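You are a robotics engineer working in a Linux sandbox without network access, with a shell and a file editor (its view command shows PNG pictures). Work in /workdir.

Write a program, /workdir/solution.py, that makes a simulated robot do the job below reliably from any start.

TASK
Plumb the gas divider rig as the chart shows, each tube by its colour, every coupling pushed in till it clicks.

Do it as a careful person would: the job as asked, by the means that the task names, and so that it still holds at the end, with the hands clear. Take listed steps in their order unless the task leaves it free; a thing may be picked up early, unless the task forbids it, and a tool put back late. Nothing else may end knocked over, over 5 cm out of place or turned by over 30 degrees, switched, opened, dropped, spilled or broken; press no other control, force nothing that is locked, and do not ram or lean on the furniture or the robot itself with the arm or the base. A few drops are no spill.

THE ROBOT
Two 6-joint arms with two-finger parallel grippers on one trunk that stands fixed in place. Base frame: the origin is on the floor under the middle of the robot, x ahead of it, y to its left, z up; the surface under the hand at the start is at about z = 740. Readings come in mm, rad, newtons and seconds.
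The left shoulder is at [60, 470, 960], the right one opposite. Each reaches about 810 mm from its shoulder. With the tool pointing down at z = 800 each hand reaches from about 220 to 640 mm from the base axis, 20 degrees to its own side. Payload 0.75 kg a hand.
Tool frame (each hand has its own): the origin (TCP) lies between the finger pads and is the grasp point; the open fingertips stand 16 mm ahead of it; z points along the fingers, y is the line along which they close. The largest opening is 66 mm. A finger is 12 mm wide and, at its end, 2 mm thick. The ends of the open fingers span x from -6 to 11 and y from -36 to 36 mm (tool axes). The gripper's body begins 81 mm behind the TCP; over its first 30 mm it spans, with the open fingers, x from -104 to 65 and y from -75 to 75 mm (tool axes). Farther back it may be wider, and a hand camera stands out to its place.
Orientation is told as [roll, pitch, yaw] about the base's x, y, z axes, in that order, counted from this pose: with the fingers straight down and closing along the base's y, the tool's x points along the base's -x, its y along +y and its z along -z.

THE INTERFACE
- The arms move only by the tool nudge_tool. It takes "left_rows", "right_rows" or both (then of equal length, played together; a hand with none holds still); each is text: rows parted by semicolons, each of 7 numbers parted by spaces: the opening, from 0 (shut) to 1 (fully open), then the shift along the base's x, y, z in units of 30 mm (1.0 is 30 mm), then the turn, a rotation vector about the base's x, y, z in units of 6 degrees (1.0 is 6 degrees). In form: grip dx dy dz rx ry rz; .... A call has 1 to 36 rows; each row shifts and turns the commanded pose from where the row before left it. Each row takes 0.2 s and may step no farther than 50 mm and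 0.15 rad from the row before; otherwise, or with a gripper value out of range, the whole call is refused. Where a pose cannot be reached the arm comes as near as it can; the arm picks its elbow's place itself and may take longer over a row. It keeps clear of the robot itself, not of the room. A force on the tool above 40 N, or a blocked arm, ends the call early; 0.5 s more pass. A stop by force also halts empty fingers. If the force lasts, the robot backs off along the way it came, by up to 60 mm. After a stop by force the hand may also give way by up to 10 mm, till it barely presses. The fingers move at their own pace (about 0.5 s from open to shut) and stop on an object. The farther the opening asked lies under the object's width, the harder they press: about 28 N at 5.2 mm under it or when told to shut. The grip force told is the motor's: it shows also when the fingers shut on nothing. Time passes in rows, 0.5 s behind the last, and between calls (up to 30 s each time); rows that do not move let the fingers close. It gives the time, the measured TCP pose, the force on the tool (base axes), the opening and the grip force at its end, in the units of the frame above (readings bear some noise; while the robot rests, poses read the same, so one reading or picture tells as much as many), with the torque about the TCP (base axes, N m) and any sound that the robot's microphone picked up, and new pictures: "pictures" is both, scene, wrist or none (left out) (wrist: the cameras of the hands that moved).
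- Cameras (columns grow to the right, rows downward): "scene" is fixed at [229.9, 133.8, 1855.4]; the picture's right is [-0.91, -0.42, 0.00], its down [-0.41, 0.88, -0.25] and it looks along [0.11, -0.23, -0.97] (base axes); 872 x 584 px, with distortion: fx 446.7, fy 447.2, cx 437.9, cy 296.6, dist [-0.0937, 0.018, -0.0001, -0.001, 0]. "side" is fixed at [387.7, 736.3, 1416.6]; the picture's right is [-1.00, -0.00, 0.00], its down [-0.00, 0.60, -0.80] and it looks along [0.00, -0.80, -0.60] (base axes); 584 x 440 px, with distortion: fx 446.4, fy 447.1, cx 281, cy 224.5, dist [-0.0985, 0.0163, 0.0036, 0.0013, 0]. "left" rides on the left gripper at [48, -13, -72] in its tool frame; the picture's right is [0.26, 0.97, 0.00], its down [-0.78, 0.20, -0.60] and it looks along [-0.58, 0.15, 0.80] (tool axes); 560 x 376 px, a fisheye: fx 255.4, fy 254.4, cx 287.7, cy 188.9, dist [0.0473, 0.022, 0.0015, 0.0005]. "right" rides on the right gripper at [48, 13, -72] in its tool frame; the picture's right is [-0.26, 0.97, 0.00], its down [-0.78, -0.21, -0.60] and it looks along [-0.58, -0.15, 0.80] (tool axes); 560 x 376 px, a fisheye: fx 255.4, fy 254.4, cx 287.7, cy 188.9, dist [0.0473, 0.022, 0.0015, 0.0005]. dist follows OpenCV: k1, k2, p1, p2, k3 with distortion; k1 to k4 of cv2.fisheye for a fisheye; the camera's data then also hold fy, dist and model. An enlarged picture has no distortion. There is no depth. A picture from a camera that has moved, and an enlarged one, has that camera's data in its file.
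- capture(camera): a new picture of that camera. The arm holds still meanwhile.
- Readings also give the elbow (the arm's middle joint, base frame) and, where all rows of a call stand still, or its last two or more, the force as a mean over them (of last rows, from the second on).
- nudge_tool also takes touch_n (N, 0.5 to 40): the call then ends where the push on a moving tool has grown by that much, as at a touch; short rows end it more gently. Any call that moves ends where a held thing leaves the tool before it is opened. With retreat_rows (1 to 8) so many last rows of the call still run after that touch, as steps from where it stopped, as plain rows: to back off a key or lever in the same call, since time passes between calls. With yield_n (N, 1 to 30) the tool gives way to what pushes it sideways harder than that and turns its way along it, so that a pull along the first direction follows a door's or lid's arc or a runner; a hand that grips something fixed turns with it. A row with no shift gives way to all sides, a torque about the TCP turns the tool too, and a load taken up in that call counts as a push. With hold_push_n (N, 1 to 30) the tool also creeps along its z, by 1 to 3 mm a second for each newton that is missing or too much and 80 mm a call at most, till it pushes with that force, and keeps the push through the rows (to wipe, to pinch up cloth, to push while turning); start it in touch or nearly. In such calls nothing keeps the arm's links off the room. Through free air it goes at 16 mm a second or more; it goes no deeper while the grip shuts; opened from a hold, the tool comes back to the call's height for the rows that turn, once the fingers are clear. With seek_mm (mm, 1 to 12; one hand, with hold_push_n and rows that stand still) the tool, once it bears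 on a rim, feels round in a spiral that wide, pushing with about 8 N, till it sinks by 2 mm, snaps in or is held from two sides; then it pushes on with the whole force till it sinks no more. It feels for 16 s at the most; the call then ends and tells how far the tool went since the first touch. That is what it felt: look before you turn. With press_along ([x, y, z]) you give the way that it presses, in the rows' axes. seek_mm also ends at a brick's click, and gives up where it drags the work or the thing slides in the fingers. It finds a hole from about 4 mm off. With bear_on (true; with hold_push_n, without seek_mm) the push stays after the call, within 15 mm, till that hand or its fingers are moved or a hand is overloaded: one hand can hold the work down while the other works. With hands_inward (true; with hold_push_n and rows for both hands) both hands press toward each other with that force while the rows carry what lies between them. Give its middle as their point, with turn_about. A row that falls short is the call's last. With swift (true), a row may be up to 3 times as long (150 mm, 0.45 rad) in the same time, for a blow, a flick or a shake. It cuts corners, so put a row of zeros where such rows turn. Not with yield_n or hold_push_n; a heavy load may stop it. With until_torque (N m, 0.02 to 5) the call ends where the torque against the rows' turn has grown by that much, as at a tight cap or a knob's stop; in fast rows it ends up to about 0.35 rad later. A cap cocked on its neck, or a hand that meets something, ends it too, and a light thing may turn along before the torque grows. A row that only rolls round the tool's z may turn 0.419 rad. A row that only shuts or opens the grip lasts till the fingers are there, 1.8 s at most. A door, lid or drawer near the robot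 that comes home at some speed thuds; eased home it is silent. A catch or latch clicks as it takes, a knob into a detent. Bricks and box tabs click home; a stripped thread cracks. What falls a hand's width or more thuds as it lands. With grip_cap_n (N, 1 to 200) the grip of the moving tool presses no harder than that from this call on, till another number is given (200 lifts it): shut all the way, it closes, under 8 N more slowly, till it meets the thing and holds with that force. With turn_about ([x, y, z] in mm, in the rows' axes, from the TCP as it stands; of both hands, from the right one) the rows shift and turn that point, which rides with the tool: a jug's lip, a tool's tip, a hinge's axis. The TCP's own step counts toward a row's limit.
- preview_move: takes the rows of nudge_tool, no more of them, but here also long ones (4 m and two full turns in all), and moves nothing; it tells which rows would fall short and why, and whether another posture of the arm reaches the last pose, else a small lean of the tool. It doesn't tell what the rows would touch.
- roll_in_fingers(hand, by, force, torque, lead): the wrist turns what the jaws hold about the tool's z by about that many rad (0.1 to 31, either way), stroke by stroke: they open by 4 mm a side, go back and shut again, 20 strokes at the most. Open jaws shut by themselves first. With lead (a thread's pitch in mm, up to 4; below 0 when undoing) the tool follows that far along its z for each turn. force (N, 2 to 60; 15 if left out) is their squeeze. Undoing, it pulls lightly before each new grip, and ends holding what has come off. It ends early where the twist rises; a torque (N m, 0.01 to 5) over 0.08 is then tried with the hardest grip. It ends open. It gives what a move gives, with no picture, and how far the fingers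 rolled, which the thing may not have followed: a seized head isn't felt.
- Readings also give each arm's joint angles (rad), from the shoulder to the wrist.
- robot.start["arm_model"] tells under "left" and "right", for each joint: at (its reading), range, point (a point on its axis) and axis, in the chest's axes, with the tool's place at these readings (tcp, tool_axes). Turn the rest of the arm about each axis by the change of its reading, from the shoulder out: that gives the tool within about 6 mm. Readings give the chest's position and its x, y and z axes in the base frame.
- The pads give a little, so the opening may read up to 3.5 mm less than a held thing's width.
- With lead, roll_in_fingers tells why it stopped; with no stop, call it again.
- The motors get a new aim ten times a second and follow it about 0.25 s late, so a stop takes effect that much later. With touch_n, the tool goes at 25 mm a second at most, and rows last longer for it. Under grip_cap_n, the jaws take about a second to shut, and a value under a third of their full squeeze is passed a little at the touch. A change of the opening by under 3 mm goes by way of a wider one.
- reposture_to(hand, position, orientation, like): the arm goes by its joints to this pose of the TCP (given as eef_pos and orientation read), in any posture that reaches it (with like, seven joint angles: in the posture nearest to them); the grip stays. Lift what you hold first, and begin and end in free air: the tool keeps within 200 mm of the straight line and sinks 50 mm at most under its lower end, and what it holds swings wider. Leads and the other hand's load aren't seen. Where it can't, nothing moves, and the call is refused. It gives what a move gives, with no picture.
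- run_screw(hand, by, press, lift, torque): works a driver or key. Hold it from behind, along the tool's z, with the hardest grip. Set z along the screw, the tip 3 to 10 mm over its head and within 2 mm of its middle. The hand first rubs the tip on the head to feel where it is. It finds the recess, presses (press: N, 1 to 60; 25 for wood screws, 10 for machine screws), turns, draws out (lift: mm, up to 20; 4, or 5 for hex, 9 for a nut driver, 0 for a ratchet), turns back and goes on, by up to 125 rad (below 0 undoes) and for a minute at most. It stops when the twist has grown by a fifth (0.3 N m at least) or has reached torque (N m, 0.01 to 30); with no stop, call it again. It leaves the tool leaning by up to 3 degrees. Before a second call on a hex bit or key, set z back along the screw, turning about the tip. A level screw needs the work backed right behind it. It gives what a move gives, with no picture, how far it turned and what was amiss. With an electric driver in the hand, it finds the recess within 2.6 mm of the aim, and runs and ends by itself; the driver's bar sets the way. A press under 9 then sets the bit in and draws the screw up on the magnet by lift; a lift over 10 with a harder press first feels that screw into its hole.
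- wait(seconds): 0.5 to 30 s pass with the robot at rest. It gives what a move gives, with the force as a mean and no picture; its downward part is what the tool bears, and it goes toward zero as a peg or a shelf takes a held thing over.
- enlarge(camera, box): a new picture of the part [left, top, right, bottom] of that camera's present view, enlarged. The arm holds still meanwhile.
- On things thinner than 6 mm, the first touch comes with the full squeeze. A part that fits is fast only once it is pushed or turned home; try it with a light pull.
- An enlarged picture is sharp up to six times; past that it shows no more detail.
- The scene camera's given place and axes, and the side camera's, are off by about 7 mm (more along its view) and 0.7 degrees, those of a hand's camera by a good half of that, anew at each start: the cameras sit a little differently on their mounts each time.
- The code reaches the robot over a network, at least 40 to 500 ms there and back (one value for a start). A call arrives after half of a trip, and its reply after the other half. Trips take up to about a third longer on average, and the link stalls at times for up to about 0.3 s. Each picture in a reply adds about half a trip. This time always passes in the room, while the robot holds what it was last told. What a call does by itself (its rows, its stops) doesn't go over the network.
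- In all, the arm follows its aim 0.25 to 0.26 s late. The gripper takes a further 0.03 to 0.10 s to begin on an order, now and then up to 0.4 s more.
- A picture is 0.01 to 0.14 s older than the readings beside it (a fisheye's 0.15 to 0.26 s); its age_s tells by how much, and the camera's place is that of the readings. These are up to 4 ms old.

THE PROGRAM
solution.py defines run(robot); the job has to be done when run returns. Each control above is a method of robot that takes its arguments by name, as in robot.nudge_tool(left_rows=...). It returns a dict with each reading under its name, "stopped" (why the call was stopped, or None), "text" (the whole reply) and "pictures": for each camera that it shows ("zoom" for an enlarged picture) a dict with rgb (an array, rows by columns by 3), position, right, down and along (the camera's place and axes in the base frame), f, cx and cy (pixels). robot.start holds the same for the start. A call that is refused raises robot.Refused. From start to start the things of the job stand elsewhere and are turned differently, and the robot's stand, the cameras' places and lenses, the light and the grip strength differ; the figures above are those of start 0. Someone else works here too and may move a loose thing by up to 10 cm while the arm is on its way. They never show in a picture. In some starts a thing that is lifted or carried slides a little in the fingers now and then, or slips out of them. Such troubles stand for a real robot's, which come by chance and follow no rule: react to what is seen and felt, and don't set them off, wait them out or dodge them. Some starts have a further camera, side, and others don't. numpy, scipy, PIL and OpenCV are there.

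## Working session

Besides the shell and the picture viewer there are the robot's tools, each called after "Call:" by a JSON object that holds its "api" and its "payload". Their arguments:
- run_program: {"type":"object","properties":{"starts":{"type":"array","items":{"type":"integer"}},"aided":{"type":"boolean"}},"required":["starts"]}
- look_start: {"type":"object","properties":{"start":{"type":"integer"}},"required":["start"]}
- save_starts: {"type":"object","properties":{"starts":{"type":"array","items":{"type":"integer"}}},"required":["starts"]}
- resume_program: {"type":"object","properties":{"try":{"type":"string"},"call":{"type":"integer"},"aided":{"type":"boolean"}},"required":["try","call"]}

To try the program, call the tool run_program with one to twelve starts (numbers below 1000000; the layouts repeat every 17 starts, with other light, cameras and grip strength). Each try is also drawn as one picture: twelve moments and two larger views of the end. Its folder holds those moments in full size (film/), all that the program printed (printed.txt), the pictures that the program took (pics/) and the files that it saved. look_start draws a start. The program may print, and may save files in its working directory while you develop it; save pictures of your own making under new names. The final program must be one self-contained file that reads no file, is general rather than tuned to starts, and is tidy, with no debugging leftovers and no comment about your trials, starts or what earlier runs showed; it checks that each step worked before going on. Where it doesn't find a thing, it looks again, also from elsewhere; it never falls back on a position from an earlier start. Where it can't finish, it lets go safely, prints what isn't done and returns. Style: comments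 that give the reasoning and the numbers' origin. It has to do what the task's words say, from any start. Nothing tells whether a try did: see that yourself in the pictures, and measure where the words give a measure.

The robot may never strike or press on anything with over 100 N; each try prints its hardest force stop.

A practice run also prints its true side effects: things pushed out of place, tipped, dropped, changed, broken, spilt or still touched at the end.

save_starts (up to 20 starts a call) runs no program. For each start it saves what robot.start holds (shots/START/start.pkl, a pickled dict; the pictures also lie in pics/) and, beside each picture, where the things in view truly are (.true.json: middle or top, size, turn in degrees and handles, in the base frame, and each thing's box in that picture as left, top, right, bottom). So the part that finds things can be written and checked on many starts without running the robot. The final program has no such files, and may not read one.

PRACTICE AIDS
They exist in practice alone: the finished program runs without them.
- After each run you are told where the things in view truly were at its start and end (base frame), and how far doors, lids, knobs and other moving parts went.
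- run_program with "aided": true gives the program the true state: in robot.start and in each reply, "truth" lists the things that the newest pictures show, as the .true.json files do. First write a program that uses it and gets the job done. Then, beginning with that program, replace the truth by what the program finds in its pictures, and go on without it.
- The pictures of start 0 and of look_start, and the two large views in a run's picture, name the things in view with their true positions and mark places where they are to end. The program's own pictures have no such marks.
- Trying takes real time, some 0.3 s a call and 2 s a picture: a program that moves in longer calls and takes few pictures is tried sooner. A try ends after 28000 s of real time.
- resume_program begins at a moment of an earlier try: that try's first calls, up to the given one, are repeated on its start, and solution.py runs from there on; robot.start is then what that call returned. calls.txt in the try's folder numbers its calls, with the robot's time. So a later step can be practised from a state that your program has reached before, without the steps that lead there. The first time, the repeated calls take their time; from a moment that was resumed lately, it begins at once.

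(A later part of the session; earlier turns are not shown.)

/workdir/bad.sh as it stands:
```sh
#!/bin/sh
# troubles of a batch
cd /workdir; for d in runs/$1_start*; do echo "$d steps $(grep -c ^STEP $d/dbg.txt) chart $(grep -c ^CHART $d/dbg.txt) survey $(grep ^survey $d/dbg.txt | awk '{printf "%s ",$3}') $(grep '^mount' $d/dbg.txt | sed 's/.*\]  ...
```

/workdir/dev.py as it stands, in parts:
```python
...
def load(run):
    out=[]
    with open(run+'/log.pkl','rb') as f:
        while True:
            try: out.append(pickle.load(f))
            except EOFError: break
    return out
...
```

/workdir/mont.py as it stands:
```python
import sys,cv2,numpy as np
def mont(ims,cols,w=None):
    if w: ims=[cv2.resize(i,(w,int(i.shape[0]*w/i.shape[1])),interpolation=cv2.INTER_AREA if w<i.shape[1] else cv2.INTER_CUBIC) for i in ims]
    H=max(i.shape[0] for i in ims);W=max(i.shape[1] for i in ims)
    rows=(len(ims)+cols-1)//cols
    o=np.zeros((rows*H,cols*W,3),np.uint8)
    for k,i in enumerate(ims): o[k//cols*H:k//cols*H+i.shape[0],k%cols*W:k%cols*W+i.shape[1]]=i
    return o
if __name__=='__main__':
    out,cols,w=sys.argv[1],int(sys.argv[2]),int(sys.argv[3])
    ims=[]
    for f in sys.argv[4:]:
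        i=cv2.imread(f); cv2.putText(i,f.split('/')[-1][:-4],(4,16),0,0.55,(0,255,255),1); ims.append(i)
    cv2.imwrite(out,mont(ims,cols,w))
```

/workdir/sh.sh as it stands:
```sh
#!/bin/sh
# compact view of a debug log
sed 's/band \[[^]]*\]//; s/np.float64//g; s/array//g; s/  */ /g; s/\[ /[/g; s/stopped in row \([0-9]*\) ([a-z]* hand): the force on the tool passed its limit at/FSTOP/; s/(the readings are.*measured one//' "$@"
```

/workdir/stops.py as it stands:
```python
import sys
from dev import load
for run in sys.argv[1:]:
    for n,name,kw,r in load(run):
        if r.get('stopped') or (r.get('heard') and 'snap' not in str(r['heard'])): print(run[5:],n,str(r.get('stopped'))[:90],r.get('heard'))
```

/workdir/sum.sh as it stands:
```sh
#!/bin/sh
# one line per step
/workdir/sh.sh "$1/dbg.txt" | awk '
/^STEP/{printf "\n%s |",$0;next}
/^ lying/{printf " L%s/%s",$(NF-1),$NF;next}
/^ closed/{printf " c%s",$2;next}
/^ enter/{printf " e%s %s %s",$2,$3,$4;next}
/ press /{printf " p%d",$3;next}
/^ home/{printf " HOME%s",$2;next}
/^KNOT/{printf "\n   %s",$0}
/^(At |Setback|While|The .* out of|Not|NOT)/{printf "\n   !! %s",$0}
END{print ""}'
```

Call:
{"api": "run_program", "payload": {"starts": [84,85,86,87,88,89,90,91,92,93,94,95]}}

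```text
start 84: the program ran to its end; ended at 755 s after 372 calls; force stops 1, the hardest at 40 N; side effects: none; picture: runs/025_start84/film.png
truly, at the start (base frame, mm): yellow tube middle [330.0, 111.0, 743.0]; yellow coupling middle [468.0, 131.0, 747.0], turned -98.0 degrees; yellow coupling middle [456.0, 52.0, 747.0], turned -98.0 degrees; red tube middle [282.0, 353.0, 743.0]; red coupling middle [421.0, 336.0, 747.0], turned -114.0 degrees; red coupling middle [389.0, 263.0, 747.0], turned -114.0 degrees; blue tube middle [298.0, -196.0, 744.0]; blue coupling middle [423.0, -137.0, 747.0], turned -80.0 degrees; blue coupling middle [437.0, -216.0, 747.0], turned -81.0 degrees; green tube middle [305.0, -381.0, 743.0]; green coupling middle [445.0, -377.0, 747.0], turned -105.0 degrees; green coupling middle [424.0, -454.0, 747.0], turned -105.0 degrees; purple tube middle [303.0, -227.0, 743.0]; purple coupling middle [436.0, -181.0, 747.0], turned -85.0 degrees; purple coupling middle [438.0, -261.0, 747.0], turned -87.0 degrees; tubing chart middle [747.0, 65.0, 931.0], turned -96.0 degrees
truly, at the end (base frame, mm): yellow tube middle [373.0, 191.0, 756.0]; yellow coupling middle [503.0, 258.0, 780.0], turned -90.0 degrees; yellow coupling middle [502.0, 148.0, 780.0], turned -90.0 degrees; red tube middle [399.0, 162.0, 763.0]; red coupling middle [502.0, 332.0, 780.0], turned -90.0 degrees; red coupling middle [503.0, -12.0, 779.0], turned -91.0 degrees; blue tube middle [383.0, 36.0, 757.0]; blue coupling middle [503.0, 82.0, 780.0], turned -90.0 degrees; blue coupling middle [502.0, -80.0, 780.0], turned -90.0 degrees; green tube middle [383.0, -243.0, 758.0]; green coupling middle [503.0, -148.0, 780.0], turned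 -90.0 degrees; green coupling middle [502.0, -242.0, 780.0], turned -89.0 degrees; purple tube middle [397.0, -303.0, 759.0]; purple coupling middle [503.0, -308.0, 780.0], turned -90.0 degrees; purple coupling middle [503.0, -420.0, 780.0], turned -90.0 degrees; bridge tube middle [448.0, 830.0, 773.0], turned -90.0 degrees
10 plugged; setbacks 0

start 85: the program ran to its end; ended at 773 s after 342 calls; force stops 1, the hardest at 40 N; side effects: none; picture: runs/025_start85/film.png
truly, at the start (base frame, mm): yellow tube middle [294.0, 86.0, 744.0]; yellow coupling middle [407.0, 167.0, 747.0], turned -69.0 degrees; yellow coupling middle [435.0, 91.0, 747.0], turned -74.0 degrees; red tube middle [271.0, 234.0, 743.0]; red coupling middle [393.0, 302.0, 747.0], turned -78.0 degrees; red coupling middle [410.0, 223.0, 747.0], turned -78.0 degrees; blue tube middle [328.0, -10.0, 743.0]; blue coupling middle [467.0, -3.0, 747.0], turned -102.0 degrees; blue coupling middle [448.0, -81.0, 747.0], turned -104.0 degrees; green tube middle [353.0, -384.0, 743.0]; green coupling middle [492.0, -402.0, 747.0], turned -114.0 degrees; green coupling middle [459.0, -476.0, 747.0], turned -114.0 degrees; purple tube middle [326.0, -203.0, 743.0]; purple coupling middle [450.0, -139.0, 747.0], turned -79.0 degrees; purple coupling middle [465.0, -217.0, 747.0], turned -79.0 degrees
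truly, at the end (base frame, mm): yellow tube middle [422.0, 195.0, 756.0]; yellow coupling middle [553.0, 258.0, 780.0], turned -90.0 degrees; yellow coupling middle [553.0, 148.0, 780.0], turned -90.0 degrees; red tube middle [450.0, 161.0, 760.0]; red coupling middle [553.0, 332.0, 780.0], turned -90.0 degrees; red coupling middle [552.0, -12.0, 780.0], turned -91.0 degrees; blue tube middle [423.0, -4.0, 756.0]; blue coupling middle [553.0, 82.0, 780.0], turned -90.0 degrees; blue coupling middle [553.0, -80.0, 780.0], turned -90.0 degrees; green tube middle [422.0, -186.0, 758.0]; green coupling middle [553.0, -148.0, 780.0], turned -89.0 degrees; green coupling middle [552.0, -242.0, 780.0], turned -89.0 degrees; purple tube middle [421.0, -372.0, 757.0]; purple coupling middle [553.0, -308.0, 779.0], turned -90.0 degrees; purple coupling middle [552.0, -420.0, 779.0], turned -90.0 degrees; peg board middle [428.0, 830.0, 750.0], turned -90.0 degrees
10 plugged; setbacks 0

start 86: the program ran to its end; ended at 956 s after 462 calls; force stops 2, the hardest at 40 N; side effects: none; picture: runs/025_start86/film.png
truly, at the start (base frame, mm): yellow tube middle [292.0, 6.0, 743.0]; yellow coupling middle [411.0, 78.0, 747.0], turned -76.0 degrees; yellow coupling middle [431.0, 1.0, 747.0], turned -76.0 degrees; red tube middle [295.0, 200.0, 743.0]; red coupling middle [403.0, 289.0, 747.0], turned -67.0 degrees; red coupling middle [434.0, 215.0, 747.0], turned -67.0 degrees; blue tube middle [330.0, -248.0, 743.0]; blue coupling middle [457.0, -188.0, 747.0], turned -82.0 degrees; blue coupling middle [469.0, -267.0, 747.0], turned -82.0 degrees; green tube middle [347.0, -444.0, 743.0]; green coupling middle [470.0, -377.0, 747.0],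 turned -78.0 degrees; green coupling middle [486.0, -455.0, 747.0], turned -78.0 degrees; purple tube middle [316.0, -286.0, 744.0]; purple coupling middle [442.0, -229.0, 747.0], turned -79.0 degrees; purple coupling middle [455.0, -308.0, 747.0], turned -80.0 degrees
truly, at the end (base frame, mm): yellow tube middle [422.0, 148.0, 756.0]; yellow coupling middle [553.0, 208.0, 780.0], turned -90.0 degrees; yellow coupling middle [553.0, 98.0, 780.0], turned -91.0 degrees; red tube middle [450.0, 112.0, 764.0]; red coupling middle [553.0, 282.0, 780.0], turned -90.0 degrees; red coupling middle [553.0, -62.0, 780.0], turned -90.0 degrees; blue tube middle [423.0, -54.0, 757.0]; blue coupling middle [552.0, 32.0, 780.0], turned -89.0 degrees; blue coupling middle [553.0, -130.0, 780.0], turned -90.0 degrees; green tube middle [421.0, -238.0, 757.0]; green coupling middle [552.0, -198.0, 780.0], turned -89.0 degrees; green coupling middle [553.0, -292.0, 779.0], turned -90.0 degrees; purple tube middle [421.0, -424.0, 758.0]; purple coupling middle [553.0, -358.0, 780.0], turned -90.0 degrees; purple coupling middle [552.0, -470.0, 780.0], turned -89.0 degrees
10 plugged; setbacks 2

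start 87: the program ran to its end; ended at 831 s after 352 calls; force stops 0; side effects: none; picture: runs/025_start87/film.png
truly, at the start (base frame, mm): yellow tube middle [350.0, 64.0, 743.0]; yellow coupling middle [490.0, 63.0, 747.0], turned -107.0 degrees; yellow coupling middle [467.0, -13.0, 747.0], turned -107.0 degrees; red tube middle [338.0, 251.0, 743.0]; red coupling middle [477.0, 234.0, 747.0], turned -114.0 degrees; red coupling middle [445.0, 161.0, 747.0], turned -114.0 degrees; blue tube middle [334.0, -115.0, 743.0]; blue coupling middle [470.0, -85.0, 747.0], turned -94.0 degrees; blue coupling middle [464.0, -165.0, 747.0], turned -94.0 degrees; green tube middle [276.0, -397.0, 743.0]; green coupling middle [410.0, -359.0, 747.0], turned -91.0 degrees; green coupling middle [409.0, -439.0, 747.0], turned -91.0 degrees; purple tube middle [353.0, -290.0, 744.0]; purple coupling middle [484.0, -289.0, 747.0], turned -96.0 degrees; purple coupling middle [476.0, -369.0, 747.0], turned -96.0 degrees
truly, at the end (base frame, mm): yellow tube middle [421.0, 151.0, 756.0]; yellow coupling middle [552.0, 208.0, 780.0], turned -90.0 degrees; yellow coupling middle [552.0, 98.0, 780.0], turned -91.0 degrees; red tube middle [450.0, 111.0, 762.0]; red coupling middle [553.0, 282.0, 780.0], turned -90.0 degrees; red coupling middle [553.0, -62.0, 780.0], turned -90.0 degrees; blue tube middle [423.0, -54.0, 757.0]; blue coupling middle [553.0, 32.0, 780.0], turned -89.0 degrees; blue coupling middle [553.0, -130.0, 780.0], turned -90.0 degrees; green tube middle [424.0, -267.0, 758.0]; green coupling middle [552.0, -198.0, 780.0], turned -90.0 degrees; green coupling middle [553.0, -292.0, 780.0], turned -90.0 degrees; purple tube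 middle [424.0, -393.0, 760.0]; purple coupling middle [553.0, -358.0, 780.0], turned -91.0 degrees; purple coupling middle [553.0, -470.0, 780.0], turned -90.0 degrees; bridge tube middle [358.0, 780.0, 773.0], turned -90.0 degrees
10 plugged; setbacks 0

start 88: the program ran to its end; ended at 971 s after 431 calls; force stops 0; side effects: none; picture: runs/025_start88/film.png
truly, at the start (base frame, mm): yellow tube middle [355.0, -82.0, 743.0]; yellow coupling middle [459.0, 11.0, 747.0], turned -65.0 degrees; yellow coupling middle [493.0, -61.0, 747.0], turned -65.0 degrees; red tube middle [361.0, 257.0, 743.0]; red coupling middle [497.0, 225.0, 747.0], turned -120.0 degrees; red coupling middle [457.0, 156.0, 747.0], turned -120.0 degrees; blue tube middle [306.0, -228.0, 743.0]; blue coupling middle [419.0, -146.0, 747.0], turned -70.0 degrees; blue coupling middle [445.0, -222.0, 747.0], turned -72.0 degrees; green tube middle [346.0, -469.0, 743.0]; green coupling middle [482.0, -500.0, 747.0], turned -120.0 degrees; green coupling middle [442.0, -570.0, 747.0], turned -120.0 degrees; purple tube middle [291.0, -335.0, 744.0]; purple coupling middle [414.0, -268.0, 747.0], turned -76.0 degrees; purple coupling middle [430.0, -347.0, 747.0], turned -80.0 degrees
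truly, at the end (base frame, mm): yellow tube middle [422.0, 96.0, 757.0]; yellow coupling middle [552.0, 158.0, 780.0], turned -90.0 degrees; yellow coupling middle [553.0, 48.0, 780.0], turned -91.0 degrees; red tube middle [451.0, 63.0, 761.0]; red coupling middle [553.0, 232.0, 780.0], turned -90.0 degrees; red coupling middle [553.0, -112.0, 780.0], turned -89.0 degrees; blue tube middle [423.0, -106.0, 757.0]; blue coupling middle [553.0, -18.0, 780.0], turned -89.0 degrees; blue coupling middle [553.0, -180.0, 780.0], turned -89.0 degrees; green tube middle [425.0, -319.0, 758.0]; green coupling middle [552.0, -248.0, 780.0], turned -89.0 degrees; green coupling middle [552.0, -342.0, 779.0], turned -90.0 degrees; purple tube middle [422.0, -453.0, 757.0]; purple coupling middle [552.0, -408.0, 780.0], turned -90.0 degrees; purple coupling middle [552.0, -520.0, 780.0], turned -89.0 degrees; bridge tube middle [498.0, 730.0, 773.0], turned -90.0 degrees
10 plugged; setbacks 0

start 89: the program ran to its end; ended at 952 s after 482 calls; force stops 2, the hardest at 40 N; side effects: none; picture: runs/025_start89/film.png
truly, at the start (base frame, mm): yellow tube middle [274.0, 126.0, 743.0]; yellow coupling middle [394.0, 197.0, 747.0], turned -76.0 degrees; yellow coupling middle [413.0, 120.0, 747.0], turned -76.0 degrees; red tube middle [324.0, 291.0, 743.0]; red coupling middle [435.0, 376.0, 747.0], turned -69.0 degrees; red coupling middle [464.0, 301.0, 747.0], turned -69.0 degrees; blue tube middle [289.0, 82.0, 744.0]; blue coupling middle [433.0, 48.0, 747.0], turned -122.0 degrees; blue coupling middle [375.0, -16.0, 747.0], turned -112.0 degrees; green tube middle [302.0, -274.0, 743.0]; green coupling middle [442.0, -287.0, 747.0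], turned -112.0 degrees; green coupling middle [411.0, -361.0, 747.0], turned -112.0 degrees; purple tube middle [358.0, -129.0, 743.0]; purple coupling middle [492.0, -166.0, 747.0], turned -122.0 degrees; purple coupling middle [450.0, -234.0, 747.0], turned -122.0 degrees; tubing chart middle [763.0, 86.0, 931.0], turned -95.0 degrees
truly, at the end (base frame, mm): yellow tube middle [372.0, 249.0, 756.0]; yellow coupling middle [503.0, 308.0, 780.0], turned -90.0 degrees; yellow coupling middle [503.0, 198.0, 780.0], turned -91.0 degrees; red tube middle [400.0, 211.0, 761.0]; red coupling middle [503.0, 382.0, 780.0], turned -90.0 degrees; red coupling middle [502.0, 38.0, 779.0], turned -91.0 degrees; blue tube middle [372.0, 47.0, 758.0]; blue coupling middle [502.0, 132.0, 780.0], turned -90.0 degrees; blue coupling middle [503.0, -30.0, 780.0], turned -91.0 degrees; green tube middle [372.0, -137.0, 756.0]; green coupling middle [503.0, -98.0, 780.0], turned -90.0 degrees; green coupling middle [502.0, -192.0, 780.0], turned -90.0 degrees; purple tube middle [374.0, -296.0, 756.0]; purple coupling middle [503.0, -258.0, 780.0], turned -90.0 degrees; purple coupling middle [503.0, -370.0, 780.0], turned -90.0 degrees
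10 plugged; setbacks 0

start 90: the program ran to its end; ended at 767 s after 388 calls; force stops 1, the hardest at 40 N; side effects: none; picture: runs/025_start90/film.png
truly, at the start (base frame, mm): yellow tube middle [305.0, 54.0, 743.0]; yellow coupling middle [426.0, 124.0, 747.0], turned -77.0 degrees; yellow coupling middle [444.0, 46.0, 747.0], turned -77.0 degrees; red tube middle [360.0, 257.0, 743.0]; red coupling middle [467.0, 347.0, 747.0], turned -67.0 degrees; red coupling middle [499.0, 273.0, 747.0], turned -67.0 degrees; blue tube middle [306.0, -77.0, 743.0]; blue coupling middle [432.0, -15.0, 747.0], turned -80.0 degrees; blue coupling middle [445.0, -94.0, 747.0], turned -80.0 degrees; green tube middle [343.0, -384.0, 743.0]; green coupling middle [460.0, -308.0, 747.0], turned -74.0 degrees; green coupling middle [483.0, -385.0, 747.0], turned -74.0 degrees; purple tube middle [380.0, -221.0, 743.0]; purple coupling middle [511.0, -171.0, 747.0], turned -86.0 degrees; purple coupling middle [517.0, -250.0, 747.0], turned -86.0 degrees
truly, at the end (base frame, mm): yellow tube middle [422.0, 205.0, 755.0]; yellow coupling middle [553.0, 258.0, 780.0], turned -90.0 degrees; yellow coupling middle [553.0, 148.0, 780.0], turned -91.0 degrees; red tube middle [450.0, 162.0, 763.0]; red coupling middle [553.0, 332.0, 780.0], turned -90.0 degrees; red coupling middle [553.0, -12.0, 780.0], turned -91.0 degrees; blue tube middle [422.0, -4.0, 756.0]; blue coupling middle [552.0, 82.0, 780.0], turned -91.0 degrees; blue coupling middle [552.0, -80.0, 780.0], turned -90.0 degrees; green tube middle [421.0, -206.0, 758.0]; green coupling middle [553.0, -148.0, 780.0], turned -90.0 degrees; green coupling middle [552.0, -242.0, 779.0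], turned -90.0 degrees; purple tube middle [421.0, -370.0, 757.0]; purple coupling middle [553.0, -308.0, 780.0], turned -90.0 degrees; purple coupling middle [552.0, -420.0, 780.0], turned -90.0 degrees; peg board middle [428.0, 830.0, 750.0], turned -90.0 degrees
10 plugged; setbacks 1

start 91: the program ran to its end; ended at 778 s after 412 calls; force stops 1, the hardest at 40 N; side effects: none; picture: runs/025_start91/film.png
truly, at the start (base frame, mm): yellow tube middle [340.0, 7.0, 744.0]; yellow coupling middle [439.0, 106.0, 747.0], turned -61.0 degrees; yellow coupling middle [476.0, 35.0, 747.0], turned -65.0 degrees; red tube middle [374.0, 275.0, 743.0]; red coupling middle [514.0, 279.0, 747.0], turned -105.0 degrees; red coupling middle [493.0, 201.0, 747.0], turned -105.0 degrees; blue tube middle [321.0, -98.0, 744.0]; blue coupling middle [457.0, -67.0, 747.0], turned -93.0 degrees; blue coupling middle [453.0, -148.0, 747.0], turned -95.0 degrees; green tube middle [267.0, -364.0, 743.0]; green coupling middle [389.0, -298.0, 747.0], turned -80.0 degrees; green coupling middle [406.0, -374.0, 747.0], turned -78.0 degrees; purple tube middle [374.0, -232.0, 743.0]; purple coupling middle [513.0, -234.0, 747.0], turned -107.0 degrees; purple coupling middle [490.0, -310.0, 747.0], turned -108.0 degrees
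truly, at the end (base frame, mm): yellow tube middle [422.0, 150.0, 756.0]; yellow coupling middle [553.0, 208.0, 780.0], turned -91.0 degrees; yellow coupling middle [553.0, 98.0, 780.0], turned -91.0 degrees; red tube middle [450.0, 111.0, 762.0]; red coupling middle [553.0, 282.0, 780.0], turned -90.0 degrees; red coupling middle [553.0, -62.0, 780.0], turned -90.0 degrees; blue tube middle [423.0, -55.0, 757.0]; blue coupling middle [553.0, 32.0, 780.0], turned -91.0 degrees; blue coupling middle [553.0, -130.0, 780.0], turned -89.0 degrees; green tube middle [423.0, -260.0, 757.0]; green coupling middle [553.0, -198.0, 780.0], turned -90.0 degrees; green coupling middle [553.0, -292.0, 780.0], turned -90.0 degrees; purple tube middle [421.0, -417.0, 757.0]; purple coupling middle [552.0, -358.0, 780.0], turned -91.0 degrees; purple coupling middle [553.0, -470.0, 780.0], turned -90.0 degrees; bridge tube middle [358.0, 780.0, 773.0], turned -90.0 degrees
10 plugged; setbacks 0

start 92: the program ran to its end; ended at 912 s after 405 calls; force stops 1, the hardest at 40 N; side effects: none; picture: runs/025_start92/film.png
truly, at the start (base frame, mm): yellow tube middle [381.0, 15.0, 743.0]; yellow coupling middle [480.0, 114.0, 747.0], turned -62.0 degrees; yellow coupling middle [518.0, 43.0, 747.0], turned -62.0 degrees; red tube middle [308.0, 143.0, 743.0]; red coupling middle [406.0, 243.0, 747.0], turned -61.0 degrees; red coupling middle [445.0, 173.0, 747.0], turned -61.0 degrees; blue tube middle [386.0, -154.0, 743.0]; blue coupling middle [471.0, -44.0, 747.0], turned -54.0 degrees; blue coupling middle [518.0, -108.0, 747.0], turned -54.0 degrees; green tube middle [302.0, -458.0, 743.0]; green coupling middle [391.0, -349.0, 747.0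], turned -57.0 degrees; green coupling middle [436.0, -417.0, 747.0], turned -56.0 degrees; purple tube middle [367.0, -315.0, 743.0]; purple coupling middle [498.0, -268.0, 747.0], turned -87.0 degrees; purple coupling middle [503.0, -347.0, 747.0], turned -87.0 degrees
truly, at the end (base frame, mm): yellow tube middle [421.0, 149.0, 757.0]; yellow coupling middle [553.0, 208.0, 780.0], turned -90.0 degrees; yellow coupling middle [552.0, 98.0, 780.0], turned -91.0 degrees; red tube middle [450.0, 111.0, 762.0]; red coupling middle [552.0, 282.0, 780.0], turned -90.0 degrees; red coupling middle [553.0, -62.0, 780.0], turned -90.0 degrees; blue tube middle [423.0, -54.0, 757.0]; blue coupling middle [553.0, 32.0, 780.0], turned -89.0 degrees; blue coupling middle [552.0, -130.0, 780.0], turned -90.0 degrees; green tube middle [422.0, -238.0, 758.0]; green coupling middle [553.0, -198.0, 780.0], turned -90.0 degrees; green coupling middle [553.0, -292.0, 780.0], turned -90.0 degrees; purple tube middle [425.0, -437.0, 755.0]; purple coupling middle [552.0, -358.0, 779.0], turned -89.0 degrees; purple coupling middle [552.0, -470.0, 780.0], turned -89.0 degrees; peg board middle [428.0, 780.0, 750.0], turned -90.0 degrees
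10 plugged; setbacks 0

start 93: the program ran to its end; ended at 874 s after 459 calls; force stops 2, the hardest at 40 N; side effects: none; picture: runs/025_start93/film.png
truly, at the start (base frame, mm): yellow tube middle [384.0, -30.0, 743.0]; yellow coupling middle [524.0, -18.0, 747.0], turned -102.0 degrees; yellow coupling middle [507.0, -97.0, 747.0], turned -102.0 degrees; red tube middle [373.0, 275.0, 743.0]; red coupling middle [510.0, 245.0, 747.0], turned -119.0 degrees; red coupling middle [471.0, 175.0, 747.0], turned -119.0 degrees; blue tube middle [300.0, -168.0, 743.0]; blue coupling middle [428.0, -111.0, 747.0], turned -83.0 degrees; blue coupling middle [438.0, -191.0, 747.0], turned -83.0 degrees; green tube middle [270.0, -430.0, 743.0]; green coupling middle [409.0, -411.0, 747.0], turned -99.0 degrees; green coupling middle [396.0, -490.0, 747.0], turned -99.0 degrees; purple tube middle [403.0, -314.0, 743.0]; purple coupling middle [538.0, -278.0, 747.0], turned -92.0 degrees; purple coupling middle [536.0, -358.0, 747.0], turned -92.0 degrees
truly, at the end (base frame, mm): yellow tube middle [422.0, 147.0, 756.0]; yellow coupling middle [553.0, 208.0, 780.0], turned -90.0 degrees; yellow coupling middle [553.0, 98.0, 780.0], turned -91.0 degrees; red tube middle [450.0, 111.0, 762.0]; red coupling middle [553.0, 282.0, 780.0], turned -90.0 degrees; red coupling middle [553.0, -62.0, 780.0], turned -90.0 degrees; blue tube middle [423.0, -45.0, 757.0]; blue coupling middle [553.0, 32.0, 780.0], turned -90.0 degrees; blue coupling middle [553.0, -130.0, 780.0], turned -90.0 degrees; green tube middle [421.0, -238.0, 758.0]; green coupling middle [552.0, -198.0, 780.0], turned -89.0 degrees; green coupling middle [553.0,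 -292.0, 780.0], turned -90.0 degrees; purple tube middle [421.0, -415.0, 764.0]; purple coupling middle [552.0, -358.0, 779.0], turned -87.0 degrees; purple coupling middle [553.0, -470.0, 780.0], turned -90.0 degrees; bridge tube middle [358.0, 780.0, 773.0], turned -90.0 degrees
10 plugged; setbacks 1

start 94: the program ran to its end; ended at 1014 s after 450 calls; force stops 5, the hardest at 40 N; side effects: none; picture: runs/025_start94/film.png
truly, at the start (base frame, mm): yellow tube middle [343.0, 51.0, 743.0]; yellow coupling middle [482.0, 69.0, 747.0], turned -99.0 degrees; yellow coupling middle [469.0, -10.0, 747.0], turned -99.0 degrees; red tube middle [324.0, 239.0, 743.0]; red coupling middle [464.0, 249.0, 747.0], turned -103.0 degrees; red coupling middle [446.0, 171.0, 747.0], turned -103.0 degrees; blue tube middle [360.0, -142.0, 744.0]; blue coupling middle [498.0, -117.0, 747.0], turned -96.0 degrees; blue coupling middle [489.0, -197.0, 747.0], turned -96.0 degrees; green tube middle [362.0, -468.0, 743.0]; green coupling middle [462.0, -370.0, 747.0], turned -62.0 degrees; green coupling middle [499.0, -441.0, 747.0], turned -62.0 degrees; purple tube middle [387.0, -201.0, 743.0]; purple coupling middle [521.0, -164.0, 747.0], turned -91.0 degrees; purple coupling middle [520.0, -244.0, 747.0], turned -91.0 degrees
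truly, at the end (base frame, mm): yellow tube middle [424.0, 133.0, 758.0]; yellow coupling middle [552.0, 208.0, 780.0], turned -90.0 degrees; yellow coupling middle [553.0, 98.0, 780.0], turned -90.0 degrees; red tube middle [450.0, 109.0, 762.0]; red coupling middle [552.0, 282.0, 780.0], turned -90.0 degrees; red coupling middle [553.0, -62.0, 780.0], turned -89.0 degrees; blue tube middle [429.0, -20.0, 757.0]; blue coupling middle [552.0, 32.0, 780.0], turned -90.0 degrees; blue coupling middle [553.0, -130.0, 780.0], turned -90.0 degrees; green tube middle [426.0, -268.0, 758.0]; green coupling middle [553.0, -198.0, 780.0], turned -90.0 degrees; green coupling middle [553.0, -292.0, 780.0], turned -90.0 degrees; purple tube middle [423.0, -402.0, 757.0]; purple coupling middle [553.0, -358.0, 780.0], turned -90.0 degrees; purple coupling middle [553.0, -470.0, 780.0], turned -90.0 degrees
10 plugged; setbacks 1

start 95: the program ran to its end; ended at 740 s after 398 calls; force stops 0; side effects: none; picture: runs/025_start95/film.png
truly, at the start (base frame, mm): yellow tube middle [342.0, 145.0, 744.0]; yellow coupling middle [481.0, 141.0, 747.0], turned -106.0 degrees; yellow coupling middle [457.0, 64.0, 747.0], turned -109.0 degrees; red tube middle [384.0, 262.0, 744.0]; red coupling middle [496.0, 345.0, 747.0], turned -70.0 degrees; red coupling middle [523.0, 270.0, 747.0], turned -70.0 degrees; blue tube middle [371.0, 32.0, 743.0]; blue coupling middle [516.0, 8.0, 747.0], turned -130.0 degrees; blue coupling middle [465.0, -53.0, 747.0], turned -130.0 degrees; green tube middle [294.0, -255.0, 744.0]; green coupling middle [433.0, -212.0, 747.0], turned -86.0 degrees; green coupling middle [423.0, -310.0, 747.0], turned -97.0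 degrees; purple tube middle [401.0, -286.0, 743.0]; purple coupling middle [530.0, -233.0, 747.0], turned -83.0 degrees; purple coupling middle [538.0, -312.0, 747.0], turned -84.0 degrees
truly, at the end (base frame, mm): yellow tube middle [475.0, 123.0, 768.0]; yellow coupling middle [553.0, 258.0, 780.0], turned -90.0 degrees; yellow coupling middle [553.0, 148.0, 780.0], turned -90.0 degrees; red tube middle [459.0, 146.0, 769.0]; red coupling middle [552.0, 331.0, 780.0], turned -88.0 degrees; red coupling middle [553.0, -12.0, 780.0], turned -91.0 degrees; blue tube middle [425.0, -18.0, 756.0]; blue coupling middle [552.0, 82.0, 780.0], turned -90.0 degrees; blue coupling middle [552.0, -80.0, 780.0], turned -89.0 degrees; green tube middle [422.0, -185.0, 757.0]; green coupling middle [553.0, -148.0, 780.0], turned -90.0 degrees; green coupling middle [553.0, -242.0, 780.0], turned -90.0 degrees; purple tube middle [421.0, -370.0, 757.0]; purple coupling middle [553.0, -308.0, 780.0], turned -89.0 degrees; purple coupling middle [552.0, -420.0, 780.0], turned -90.0 degrees; bridge tube middle [358.0, 830.0, 773.0], turned -90.0 degrees
10 plugged; setbacks 0
```

```bash
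cd /workdir && ./bad.sh 025; python3 stops.py runs/025* | cut -c1-75 ; python3 mont.py v/a.png 3 520 $(for s in 84 86 89 93 94 95; do ls runs/025_start$s/film/11*; done)
```

```text
runs/025_start84 steps 12 chart 1 survey [0.15 [0.27  1.0 1.0 
runs/025_start85 steps 11 chart 1 survey [0.26 [0.17  1.0 1.0 
STEP 154 red [-174. -32. 7.] 13 -> 0 left [25. 0.] 0 0.07 -2 [15. 15.] -1.0 | L513/1.0 c13.0 e[5.9 -0.1 -0.3] p10 p17 p22 p25
   !! At supply SPAN, the left arm FSTOP 40 N  HOME[13.6
runs/025_start86 steps 16 chart 1 survey [0.32 [0.28  1.0 1.0 
STEP 175 yellow [-135. -284. 10.] -40 -> 2 left [25. 0.] 0 0.1 -2 [8.8 15. ] -1.0 |
   !! Setback: the yellow coupling doesn't show where it was seen
STEP 217 blue [-112. -470. 7.] 7 -> 3 right [40. 0.] 0 0.63 -2 [15. 15.] -1.0 | L480/1.0 c12.6 e[1.5 2. -2. p10 p10 e[6.1 0.2 0.1] p10 p17
   !! At scrubber OUT, the right arm FSTOP 40 N  p-12 p-17 p-21
   !! At scrubber OUT, the right arm FSTOP 40 N 
   !! Setback: the blue coupling has slid too far in the fingers
runs/025_start87 steps 12 chart 1 survey [0.38 [0.3  1.0 1.0 
runs/025_start88 steps 16 chart 1 survey [0.22 [0.34  1.0 1.0 
runs/025_start89 steps 14 chart 1 survey [0.37 [0.29  1.0 1.0 
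STEP 413 red [-67. -124. 7.] -20 -> 4 left [35. 0.] 20 0.58 -2 [15. 15.] -1.0 | L517/1.0 c12.7 e[1. -0.1 -1.3] p10 p10 e[1.1 -3. -1.4] p10 p10 p17 p22 p25 p28 p32 p37
   !! At divider SPAN, the left arm FSTOP 40 N  p-12 p-17 p-21 e[3.3 -0.3 -0.7] p10 p17 p22 p25 p28 p32 p37 p42
   !! At divider SPAN, the left arm FSTOP 40 N  HOME[12.
runs/025_start90 steps 13 chart 1 survey [0.26 [0.25  1.0 1.0 
STEP 145 green [-107. -641. 7.] 18 -> 6 right [35. 0.] -20 0.79 -2 [15. 15.] -1.0 | L498/1.0 c12.7
   !! Setback: the green coupling has slid too far in the fingers
STEP 233 green [-69. -476. 7.] 24 -> 6 right [30. 0.] -10 0.23 -2 [15. 15.] -1.0 | L435/1.0 c12.7 e[4.7 0.5 -0.5] p10 p17 p22 p25
   !! At divider MIX, the right arm FSTOP 40 N  HOME[14.2
runs/025_start91 steps 14 chart 1 survey [0.2 [0.44  1.0 1.0 
STEP 356 purple [-106. -531. 7.] 9 -> 9 right [20. 0.] -10 0.16 -2 [15. 15.] -1.0 | L483/1.0 c12.8 e[3.9 -0.1 -0.2] p10 p17 p22 p25
   !! At analyser feed IN, the right arm FSTOP 40 N  HOME[13.3
runs/025_start92 steps 15 chart 1 survey [0.24 [0.26  1.0 1.0 
STEP 329 blue [-95. -328. 7.] 37 -> 3 right [45. 0.] -20 1.13 -2 [15. 15.] -1.0 | L501/1.0 c12.6 e[6.4 0.5 0.1] p10 p17 p22 p25
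   !! At scrubber OUT, the right arm FSTOP 40 N  HOME[12.5
runs/025_start93 steps 16 chart 1 survey [0.31 [0.26  1.0 1.0 
STEP 135 purple [-29. -560. 7.] 5 -> 8 park [-70. -812. 7.] 40 right [45. 0.] -10 6.86 -7 [15. 15.] -1.0 | L422/0.97 c13.0
   !! Setback: no clear way for the right arm
STEP 233 yellow [-111. -319. 7.] -42 -> 2 left [35. 0.] 0 0.09 -2 [15. 15.] -1.0 | L489/1.0 c13.0 e[4.8 -0.1 -0.3] p10 p17 p22 p25
   !! At scrubber IN, the left arm FSTOP 40 N  HOME[13.3
STEP 262 blue [-187. -449. 7.] -9 -> 3 right [35. 0.] 0 0.65 -2 [15. 15.] -1.0 | L493/1.0 c12.6 e[7.1 0.1 -0.5] p10 p17
   !! At scrubber OUT, the right arm FSTOP 40 N  p10 p17 p22 p25 HOME[13.8
runs/025_start94 steps 14 chart 1 survey [0.29 [0.26  1.0 1.0 
STEP 145 yellow [-98. -290. 7.] -22 -> 2 left [40. 0.] 0 0.05 -2 [15. 15.] -1.0 | L423/0.99 c12.6 e[7.1 -0.1 0.1] p10 p17 p22
   !! At scrubber IN, the left arm FSTOP 40 N  HOME[13.1
STEP 354 red [-120. -323. 7.] -53 -> 4 right [30. 0.] 20 1.46 -2 [15. 15.] -1.0 | L516/1.0 c12.9 e[0.5 2.2 -3.9] p10 p10 p17 p22 p25 p28
   !! At divider SPAN, the right arm FSTOP 40 N  p10 p17 p22
   !! At divider SPAN, the right arm FSTOP 40 N  p-12 p-17 p-21 e[3.7 -0. -0.5] p10 p17 p22
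   !! At divider SPAN, the right arm FSTOP 40 N  p10 p17
   !! At divider SPAN, the right arm FSTOP 40 N  p-12 p-17 p-21
   !! Setback: the red coupling doesn't click in divider SPAN
runs/025_start95 steps 13 chart 1 survey [0.25 [0.39  1.0 1.0 
025_start84 122 stopped in row 1 (right hand): the force on the tool passed
025_start85 174 stopped in row 3 (left hand): the force on the tool passed 
025_start86 241 stopped in row 3 (right hand): the force on the tool passed
025_start86 252 stopped in row 11 (right hand): the force on the tool passe
025_start89 449 stopped in row 3 (left hand): the force on the tool passed 
025_start89 468 stopped in row 3 (left hand): the force on the tool passed 
025_start90 250 stopped in row 3 (right hand): the force on the tool passed
025_start91 373 stopped in row 3 (right hand): the force on the tool passed
025_start92 346 stopped in row 3 (right hand): the force on the tool passed
025_start93 252 stopped in row 3 (left hand): the force on the tool passed 
025_start93 277 stopped in row 3 (right hand): the force on the tool passed
025_start94 161 stopped in row 3 (left hand): the force on the tool passed 
025_start94 373 stopped in row 3 (right hand): the force on the tool passed
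025_start94 378 stopped in row 3 (right hand): the force on the tool passed
025_start94 392 stopped in row 3 (right hand): the force on the tool passed
025_start94 396 stopped in row 3 (right hand): the force on the tool passed
```

View /workdir/v/a.png

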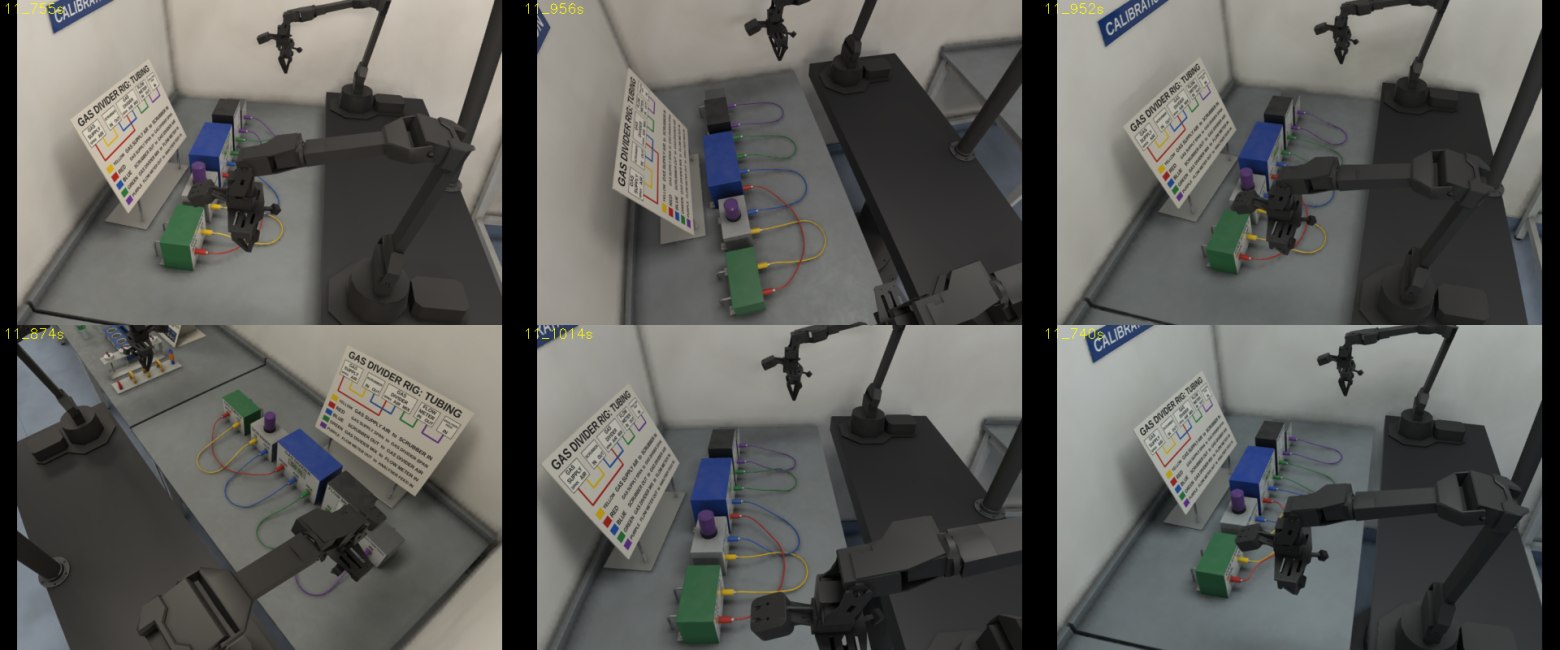

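```bash
cd /workdir && grep -n -B9 -A9 'no clear way' runs/025_start93/dbg.txt | sed 's/dq \[.*\] F/F/' | cut -c1-200; grep -E "^ +(119|120|121|122|123|124|125|126) " runs/025_start84/dbg.txt | sed 's/dq \[.*\] F/F/'; python3 - <<'E'
from dev import load
for n,name,kw,r in load('runs/025_start84'):
    if 120<=n<=124: print(n,str(kw)[:110],bool(r.get('stopped')),r.get('right_ft_force'),r.get('right_opening'),r.get('right_eef_pos'))
E
./sum.sh runs/025_start93 | cut -c1-130 | grep STEP
```

```text
239-    138 right [ -42.  -557.5   37.1] err [0.2 0.5 0.7] [ 0.3 -0.3 -0.1] q [ 32  46 102 -95  25 129] F [-10.7  -4.9   6.8] 29.5   286.6
240-    139 right [ -42.3 -557.    18.3] err [-0.1  1.   1.9] [0.1 0.1 0.2] q [ 32  49 101 -99  25 133] F [-10.1  -4.9  11.5] 29.9   288.1
241-    140 right [ -42.  -556.9   18.3] err [0.2 1.1 1.9] [0.1 0.1 0.3] q [ 32  49 101 -99  25 133] F [-10.9  -4.6  10.3] 29.9   289.1
242-    141 right [ -41.9 -556.8   18.4] err [0.3 1.2 2. ] [0.1 0.1 0.2] q [ 32  49 101 -99  25 133] F [-10.9  -5.2   8.1] 29.9   290.1
243-  closed 13.0
244-    146 right [ -81.2 -814.5   78.8] err [-1.7  5.5  2.5] [1.9 1.3 0.2] q [ -28   36  109   77   42 -128] F [ 4.  -0.9  4.7] 13.0   304.0
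245-    147 right [ -80.3 -820.3   29. ] err [-0.9 -0.3  1.7] [0.6 0.  0. ] q [ -29   45  109   86   40 -142] F [-9.   4.6  8. ] 13.0   305.9
246-    148 right [ -78.  -817.9   18.3] err [1.4 2.1 1. ] [-0.1 -0.3  0.4] q [ -28   47  108   88   39 -145] F [-13.5   4.8  11.3] 13.0   307.1
247-    151 right [ -91.9 -831.1   77.8] err [ 0.3 -0.1  1.7] [-0.2  0.   0.1] q [ -31   36  111   78   42 -135] F [12.  -4.5 -9.5] 23.8   310.4
248:Setback: no clear way for the right arm
249-    154 right [-107.7 -843.7  126.7] err [1.1 0.9 2.2] [0.1 0.1 0.2] q [ -34   27  112   69   47 -125] F [11.8 -6.7 -7. ] 23.8   313.6
250-    155 right [-181.2 -862.6  179.1] err [ 1.1 -0.7 -5.9] [-0.1  0.9  1. ] q [-22  12 106   5  58 -39] F [-12.5   4.1  -1.4] 23.8   318.4
251-    156 right [ -63.4 -730.   149.5] err [  2.4   0.1 -10.5] [-0.3  1.3 -0.1] q [  1  31  86   4  59 -14] F [-16.7  -1.1  -2.7] 23.8   320.6
252-    157 right [-184.3 -603.3  194.6] err [-2.  -1.4  9.6] [-0.5 -1.3 -0. ] q [ 25  11 104   1  59  11] F [13.6  5.9  0.1] 23.8   322.9
253-    158 right [ -67.8 -470.2  149.7] err [ -1.9  -0.1 -10.3] [-0.4  1.  -0. ] q [33 45 62  2 69 18] F [-18.5 -12.9  -2.5] 23.8   325.5
254-    159 right [-179.4 -342.3  181.9] err [ 2.9 -0.4 -3.1] [-0.7 -0.5  0. ] q [52 44 57 -1 74 38] F [-13.6 -18.5  -4.6] 23.8   327.7
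255-    160 right [-206.5 -748.1  249.5] err [-0.   2.5 10.6] [ 1.2 -0.6 -0.2] q [ -1   0 105   4  73  -2] F [13.5  0.1  2.8] 23.8   331.1
256-    161 left [-71.4  80.3 152.5] err [-0.5  5.8 -7.5] [0.1 0.5 0.2] q [-14  32  84   1  61   2] F [-15.2   4.2   0.3] 29.5   333.5
257-    162 left [-188.4  -55.   186. ] err [-1.  -1.2  1. ] [ 0.6 -0.2  0.1] q [-39  21  92   4  63 -24] F [ 14.  -11.3  -1.3] 29.5   335.9
    120 right [ -85.4 -592.3   36.3] err [-0.9 -0.4 -0.8] [ 0.1  0.  -0.2] q [ 39  38 108 -53  24  94] F [-10.4  -6.5   6. ] 29.7   273.6
    121 right [ -84.3 -592.1   18.7] err [ 0.1 -0.3  1.6] [ 0.1 -0.2 -0. ] q [ 39  41 108 -59  22 100] F [-10.6  -6.3  10.2] 29.7   275.3
    125 right [ -80.4 -753.4   82.4] err [-3.   3.4  6.2] [ 0.9  0.5 -0.2] q [ -5  24 126  88  25 -79] F [12.6 -0.4 -7.2] 12.6   285.7
    126 right [ -56.6 -757.5   49.1] err [-0.2 -0.8 -1.1] [ 0.  -0.3 -0.3] q [ -5  33 121 100  25 -92] F [-9.9 -0.4  6.4] 12.6   287.6
120 {'right_rows': '0.45455 0.16199 -0.04639 -0.42267 0.05618 0.23645 -0.03190;0.45455 0.14011 0.01701 -0.41281 0. False [-10.4, -6.5, 6.0] 29.7 [427.4, -254.9, 776.9]
121 {'right_rows': '0.45455 0.01872 0.00376 -0.15432 -0.01368 -0.02305 0.01903;0.45455 0.00338 0.00438 -0.16204 -0 False [-10.6, -6.3, 10.2] 29.7 [428.2, -254.5, 759.2]
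122 {'right_rows': '0.00000 0.00000 0.00000 0.00000 0.00000 0.00000 0.00000'} True [-0.6, -0.8, 2.3] 21.3 [428.9, -256.1, 759.0]
123 {'right_rows': '0.00000 0.00000 0.00000 0.00000 0.00000 0.00000 0.00000'} False [-0.3, -1.0, 0.8] 12.6 [429.1, -256.0, 759.1]
124 {'right_rows': '0.00000 0.00000 0.00000 0.00000 0.00000 0.00000 0.00000'} False [0.6, -1.8, 0.9] 12.6 [429.0, -255.9, 759.1]
STEP 37 red [-57. -35. 7.] -27 -> 0 left [20. 0.] 0 0.1 -2 [15. 15.] -1.0 | L485/0.99 c12.6 e[4.1 -0.4 -0.9] p10 p17 p22 p25 HOME[
STEP 67 blue [-139. -394. 7.] 7 -> 3 park [-190. -452. 7.] 0 right [15. 0.] 0 0.8 -2 [15. 15.] -1.0 | L485/0.97 c12.6
STEP 87 green [-160. -692. 7.] -9 -> 6 park [-70. -712. 7.] 0 right [0. 0.] 0 1.01 -2 [15. 15.] -1.0 | L503/0.97 c12.6
STEP 105 purple [-32. -640. 7.] -2 -> 9 right [40. 0.] -10 0.37 -7 [15. 15.] -1.0 | L439/0.99 c12.6 e[6.8 -0.1 -0.4] p10 p17 p22 H
STEP 135 purple [-29. -560. 7.] 5 -> 8 park [-70. -812. 7.] 40 right [45. 0.] -10 6.86 -7 [15. 15.] -1.0 | L422/0.97 c13.0
STEP 167 red [-95. -106. 7.] -29 -> 4 park [-70. -122. 7.] -20 left [15. 0.] 0 1.97 -2 [15. 15.] -1.0 | L526/1.0 c12.6
STEP 185 yellow [-44. -299. 7.] -11 -> 1 left [45. 0.] -10 0.38 -2 [15. 15.] -1.0 | L435/0.99 c12.6 e[5.9 -0.4 -0.3] p10 p17 p22 p
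STEP 212 yellow [-60. -375. 7.] -40 -> 2 park [-110. -312. 7.] -20 right [45. 0.] 10 0.83 -2 [15. 15.] -1.0 | L395/1.0 c13.0
STEP 233 yellow [-111. -319. 7.] -42 -> 2 left [35. 0.] 0 0.09 -2 [15. 15.] -1.0 | L489/1.0 c13.0 e[4.8 -0.1 -0.3] p10 p17 p22 p25
STEP 262 blue [-187. -449. 7.] -9 -> 3 right [35. 0.] 0 0.65 -2 [15. 15.] -1.0 | L493/1.0 c12.6 e[7.1 0.1 -0.5] p10 p17
STEP 294 blue [-126. -472. 7.] -31 -> 5 right [30. 0.] 0 0.0 -2 [15. 15.] -1.0 | L488/1.0 c13.0 e[6.8 -0.3 -0.6] p10 p17 p22 HOME[
STEP 320 red [-73. -120. 7.] -20 -> 4 park [-150. -292. 7.] -20 left [30. 0.] 10 1.91 -2 [15. 15.] -1.0 | L537/1.0 c12.6
STEP 341 red [-144. -298. 7.] -55 -> 4 right [30. 0.] 20 1.73 -2 [15. 15.] -1.0 | L465/1.0 c13.0 e[4.9 0.1 0.5] p10 p17 p22 HOME[1
STEP 369 green [-70. -713. 7.] -2 -> 6 right [35. 0.] -20 0.79 -2 [15. 15.] -1.0 | L484/0.99 c12.6 e[5.7 0. -0.3] p10 p17 p22 HOME
STEP 398 green [-171. -773. 7.] -44 -> 7 right [30. 0.] 0 0.54 -2 [8.8 15. ] 3.0 | L470/0.98 c12.6 e[4.6 -0.3 -0.6] p10 p17 p22 p2
STEP 425 purple [-61. -817. 7.] -18 -> 8 right [40. 0.] -20 1.15 -2 [15. 15.] -1.0 | L407/0.96 c12.6 e[5.9 0.2 -0.4] p10 p17 p22 H
```

```bash
cd /workdir && cat t25.py; python3 t25.py runs/025_start93 runs/025_start95
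```

```text
from t17 import *
ims=[]
for run in sys.argv[1:]:
    st,lg,P=pics(run);H=hands_of(run,st);V=station_views(H,P,1e9)
    ims+=[show(v)[:230] for v in V[1:4]]
cv2.imwrite('v/a.png',mont(ims,3,520))
```

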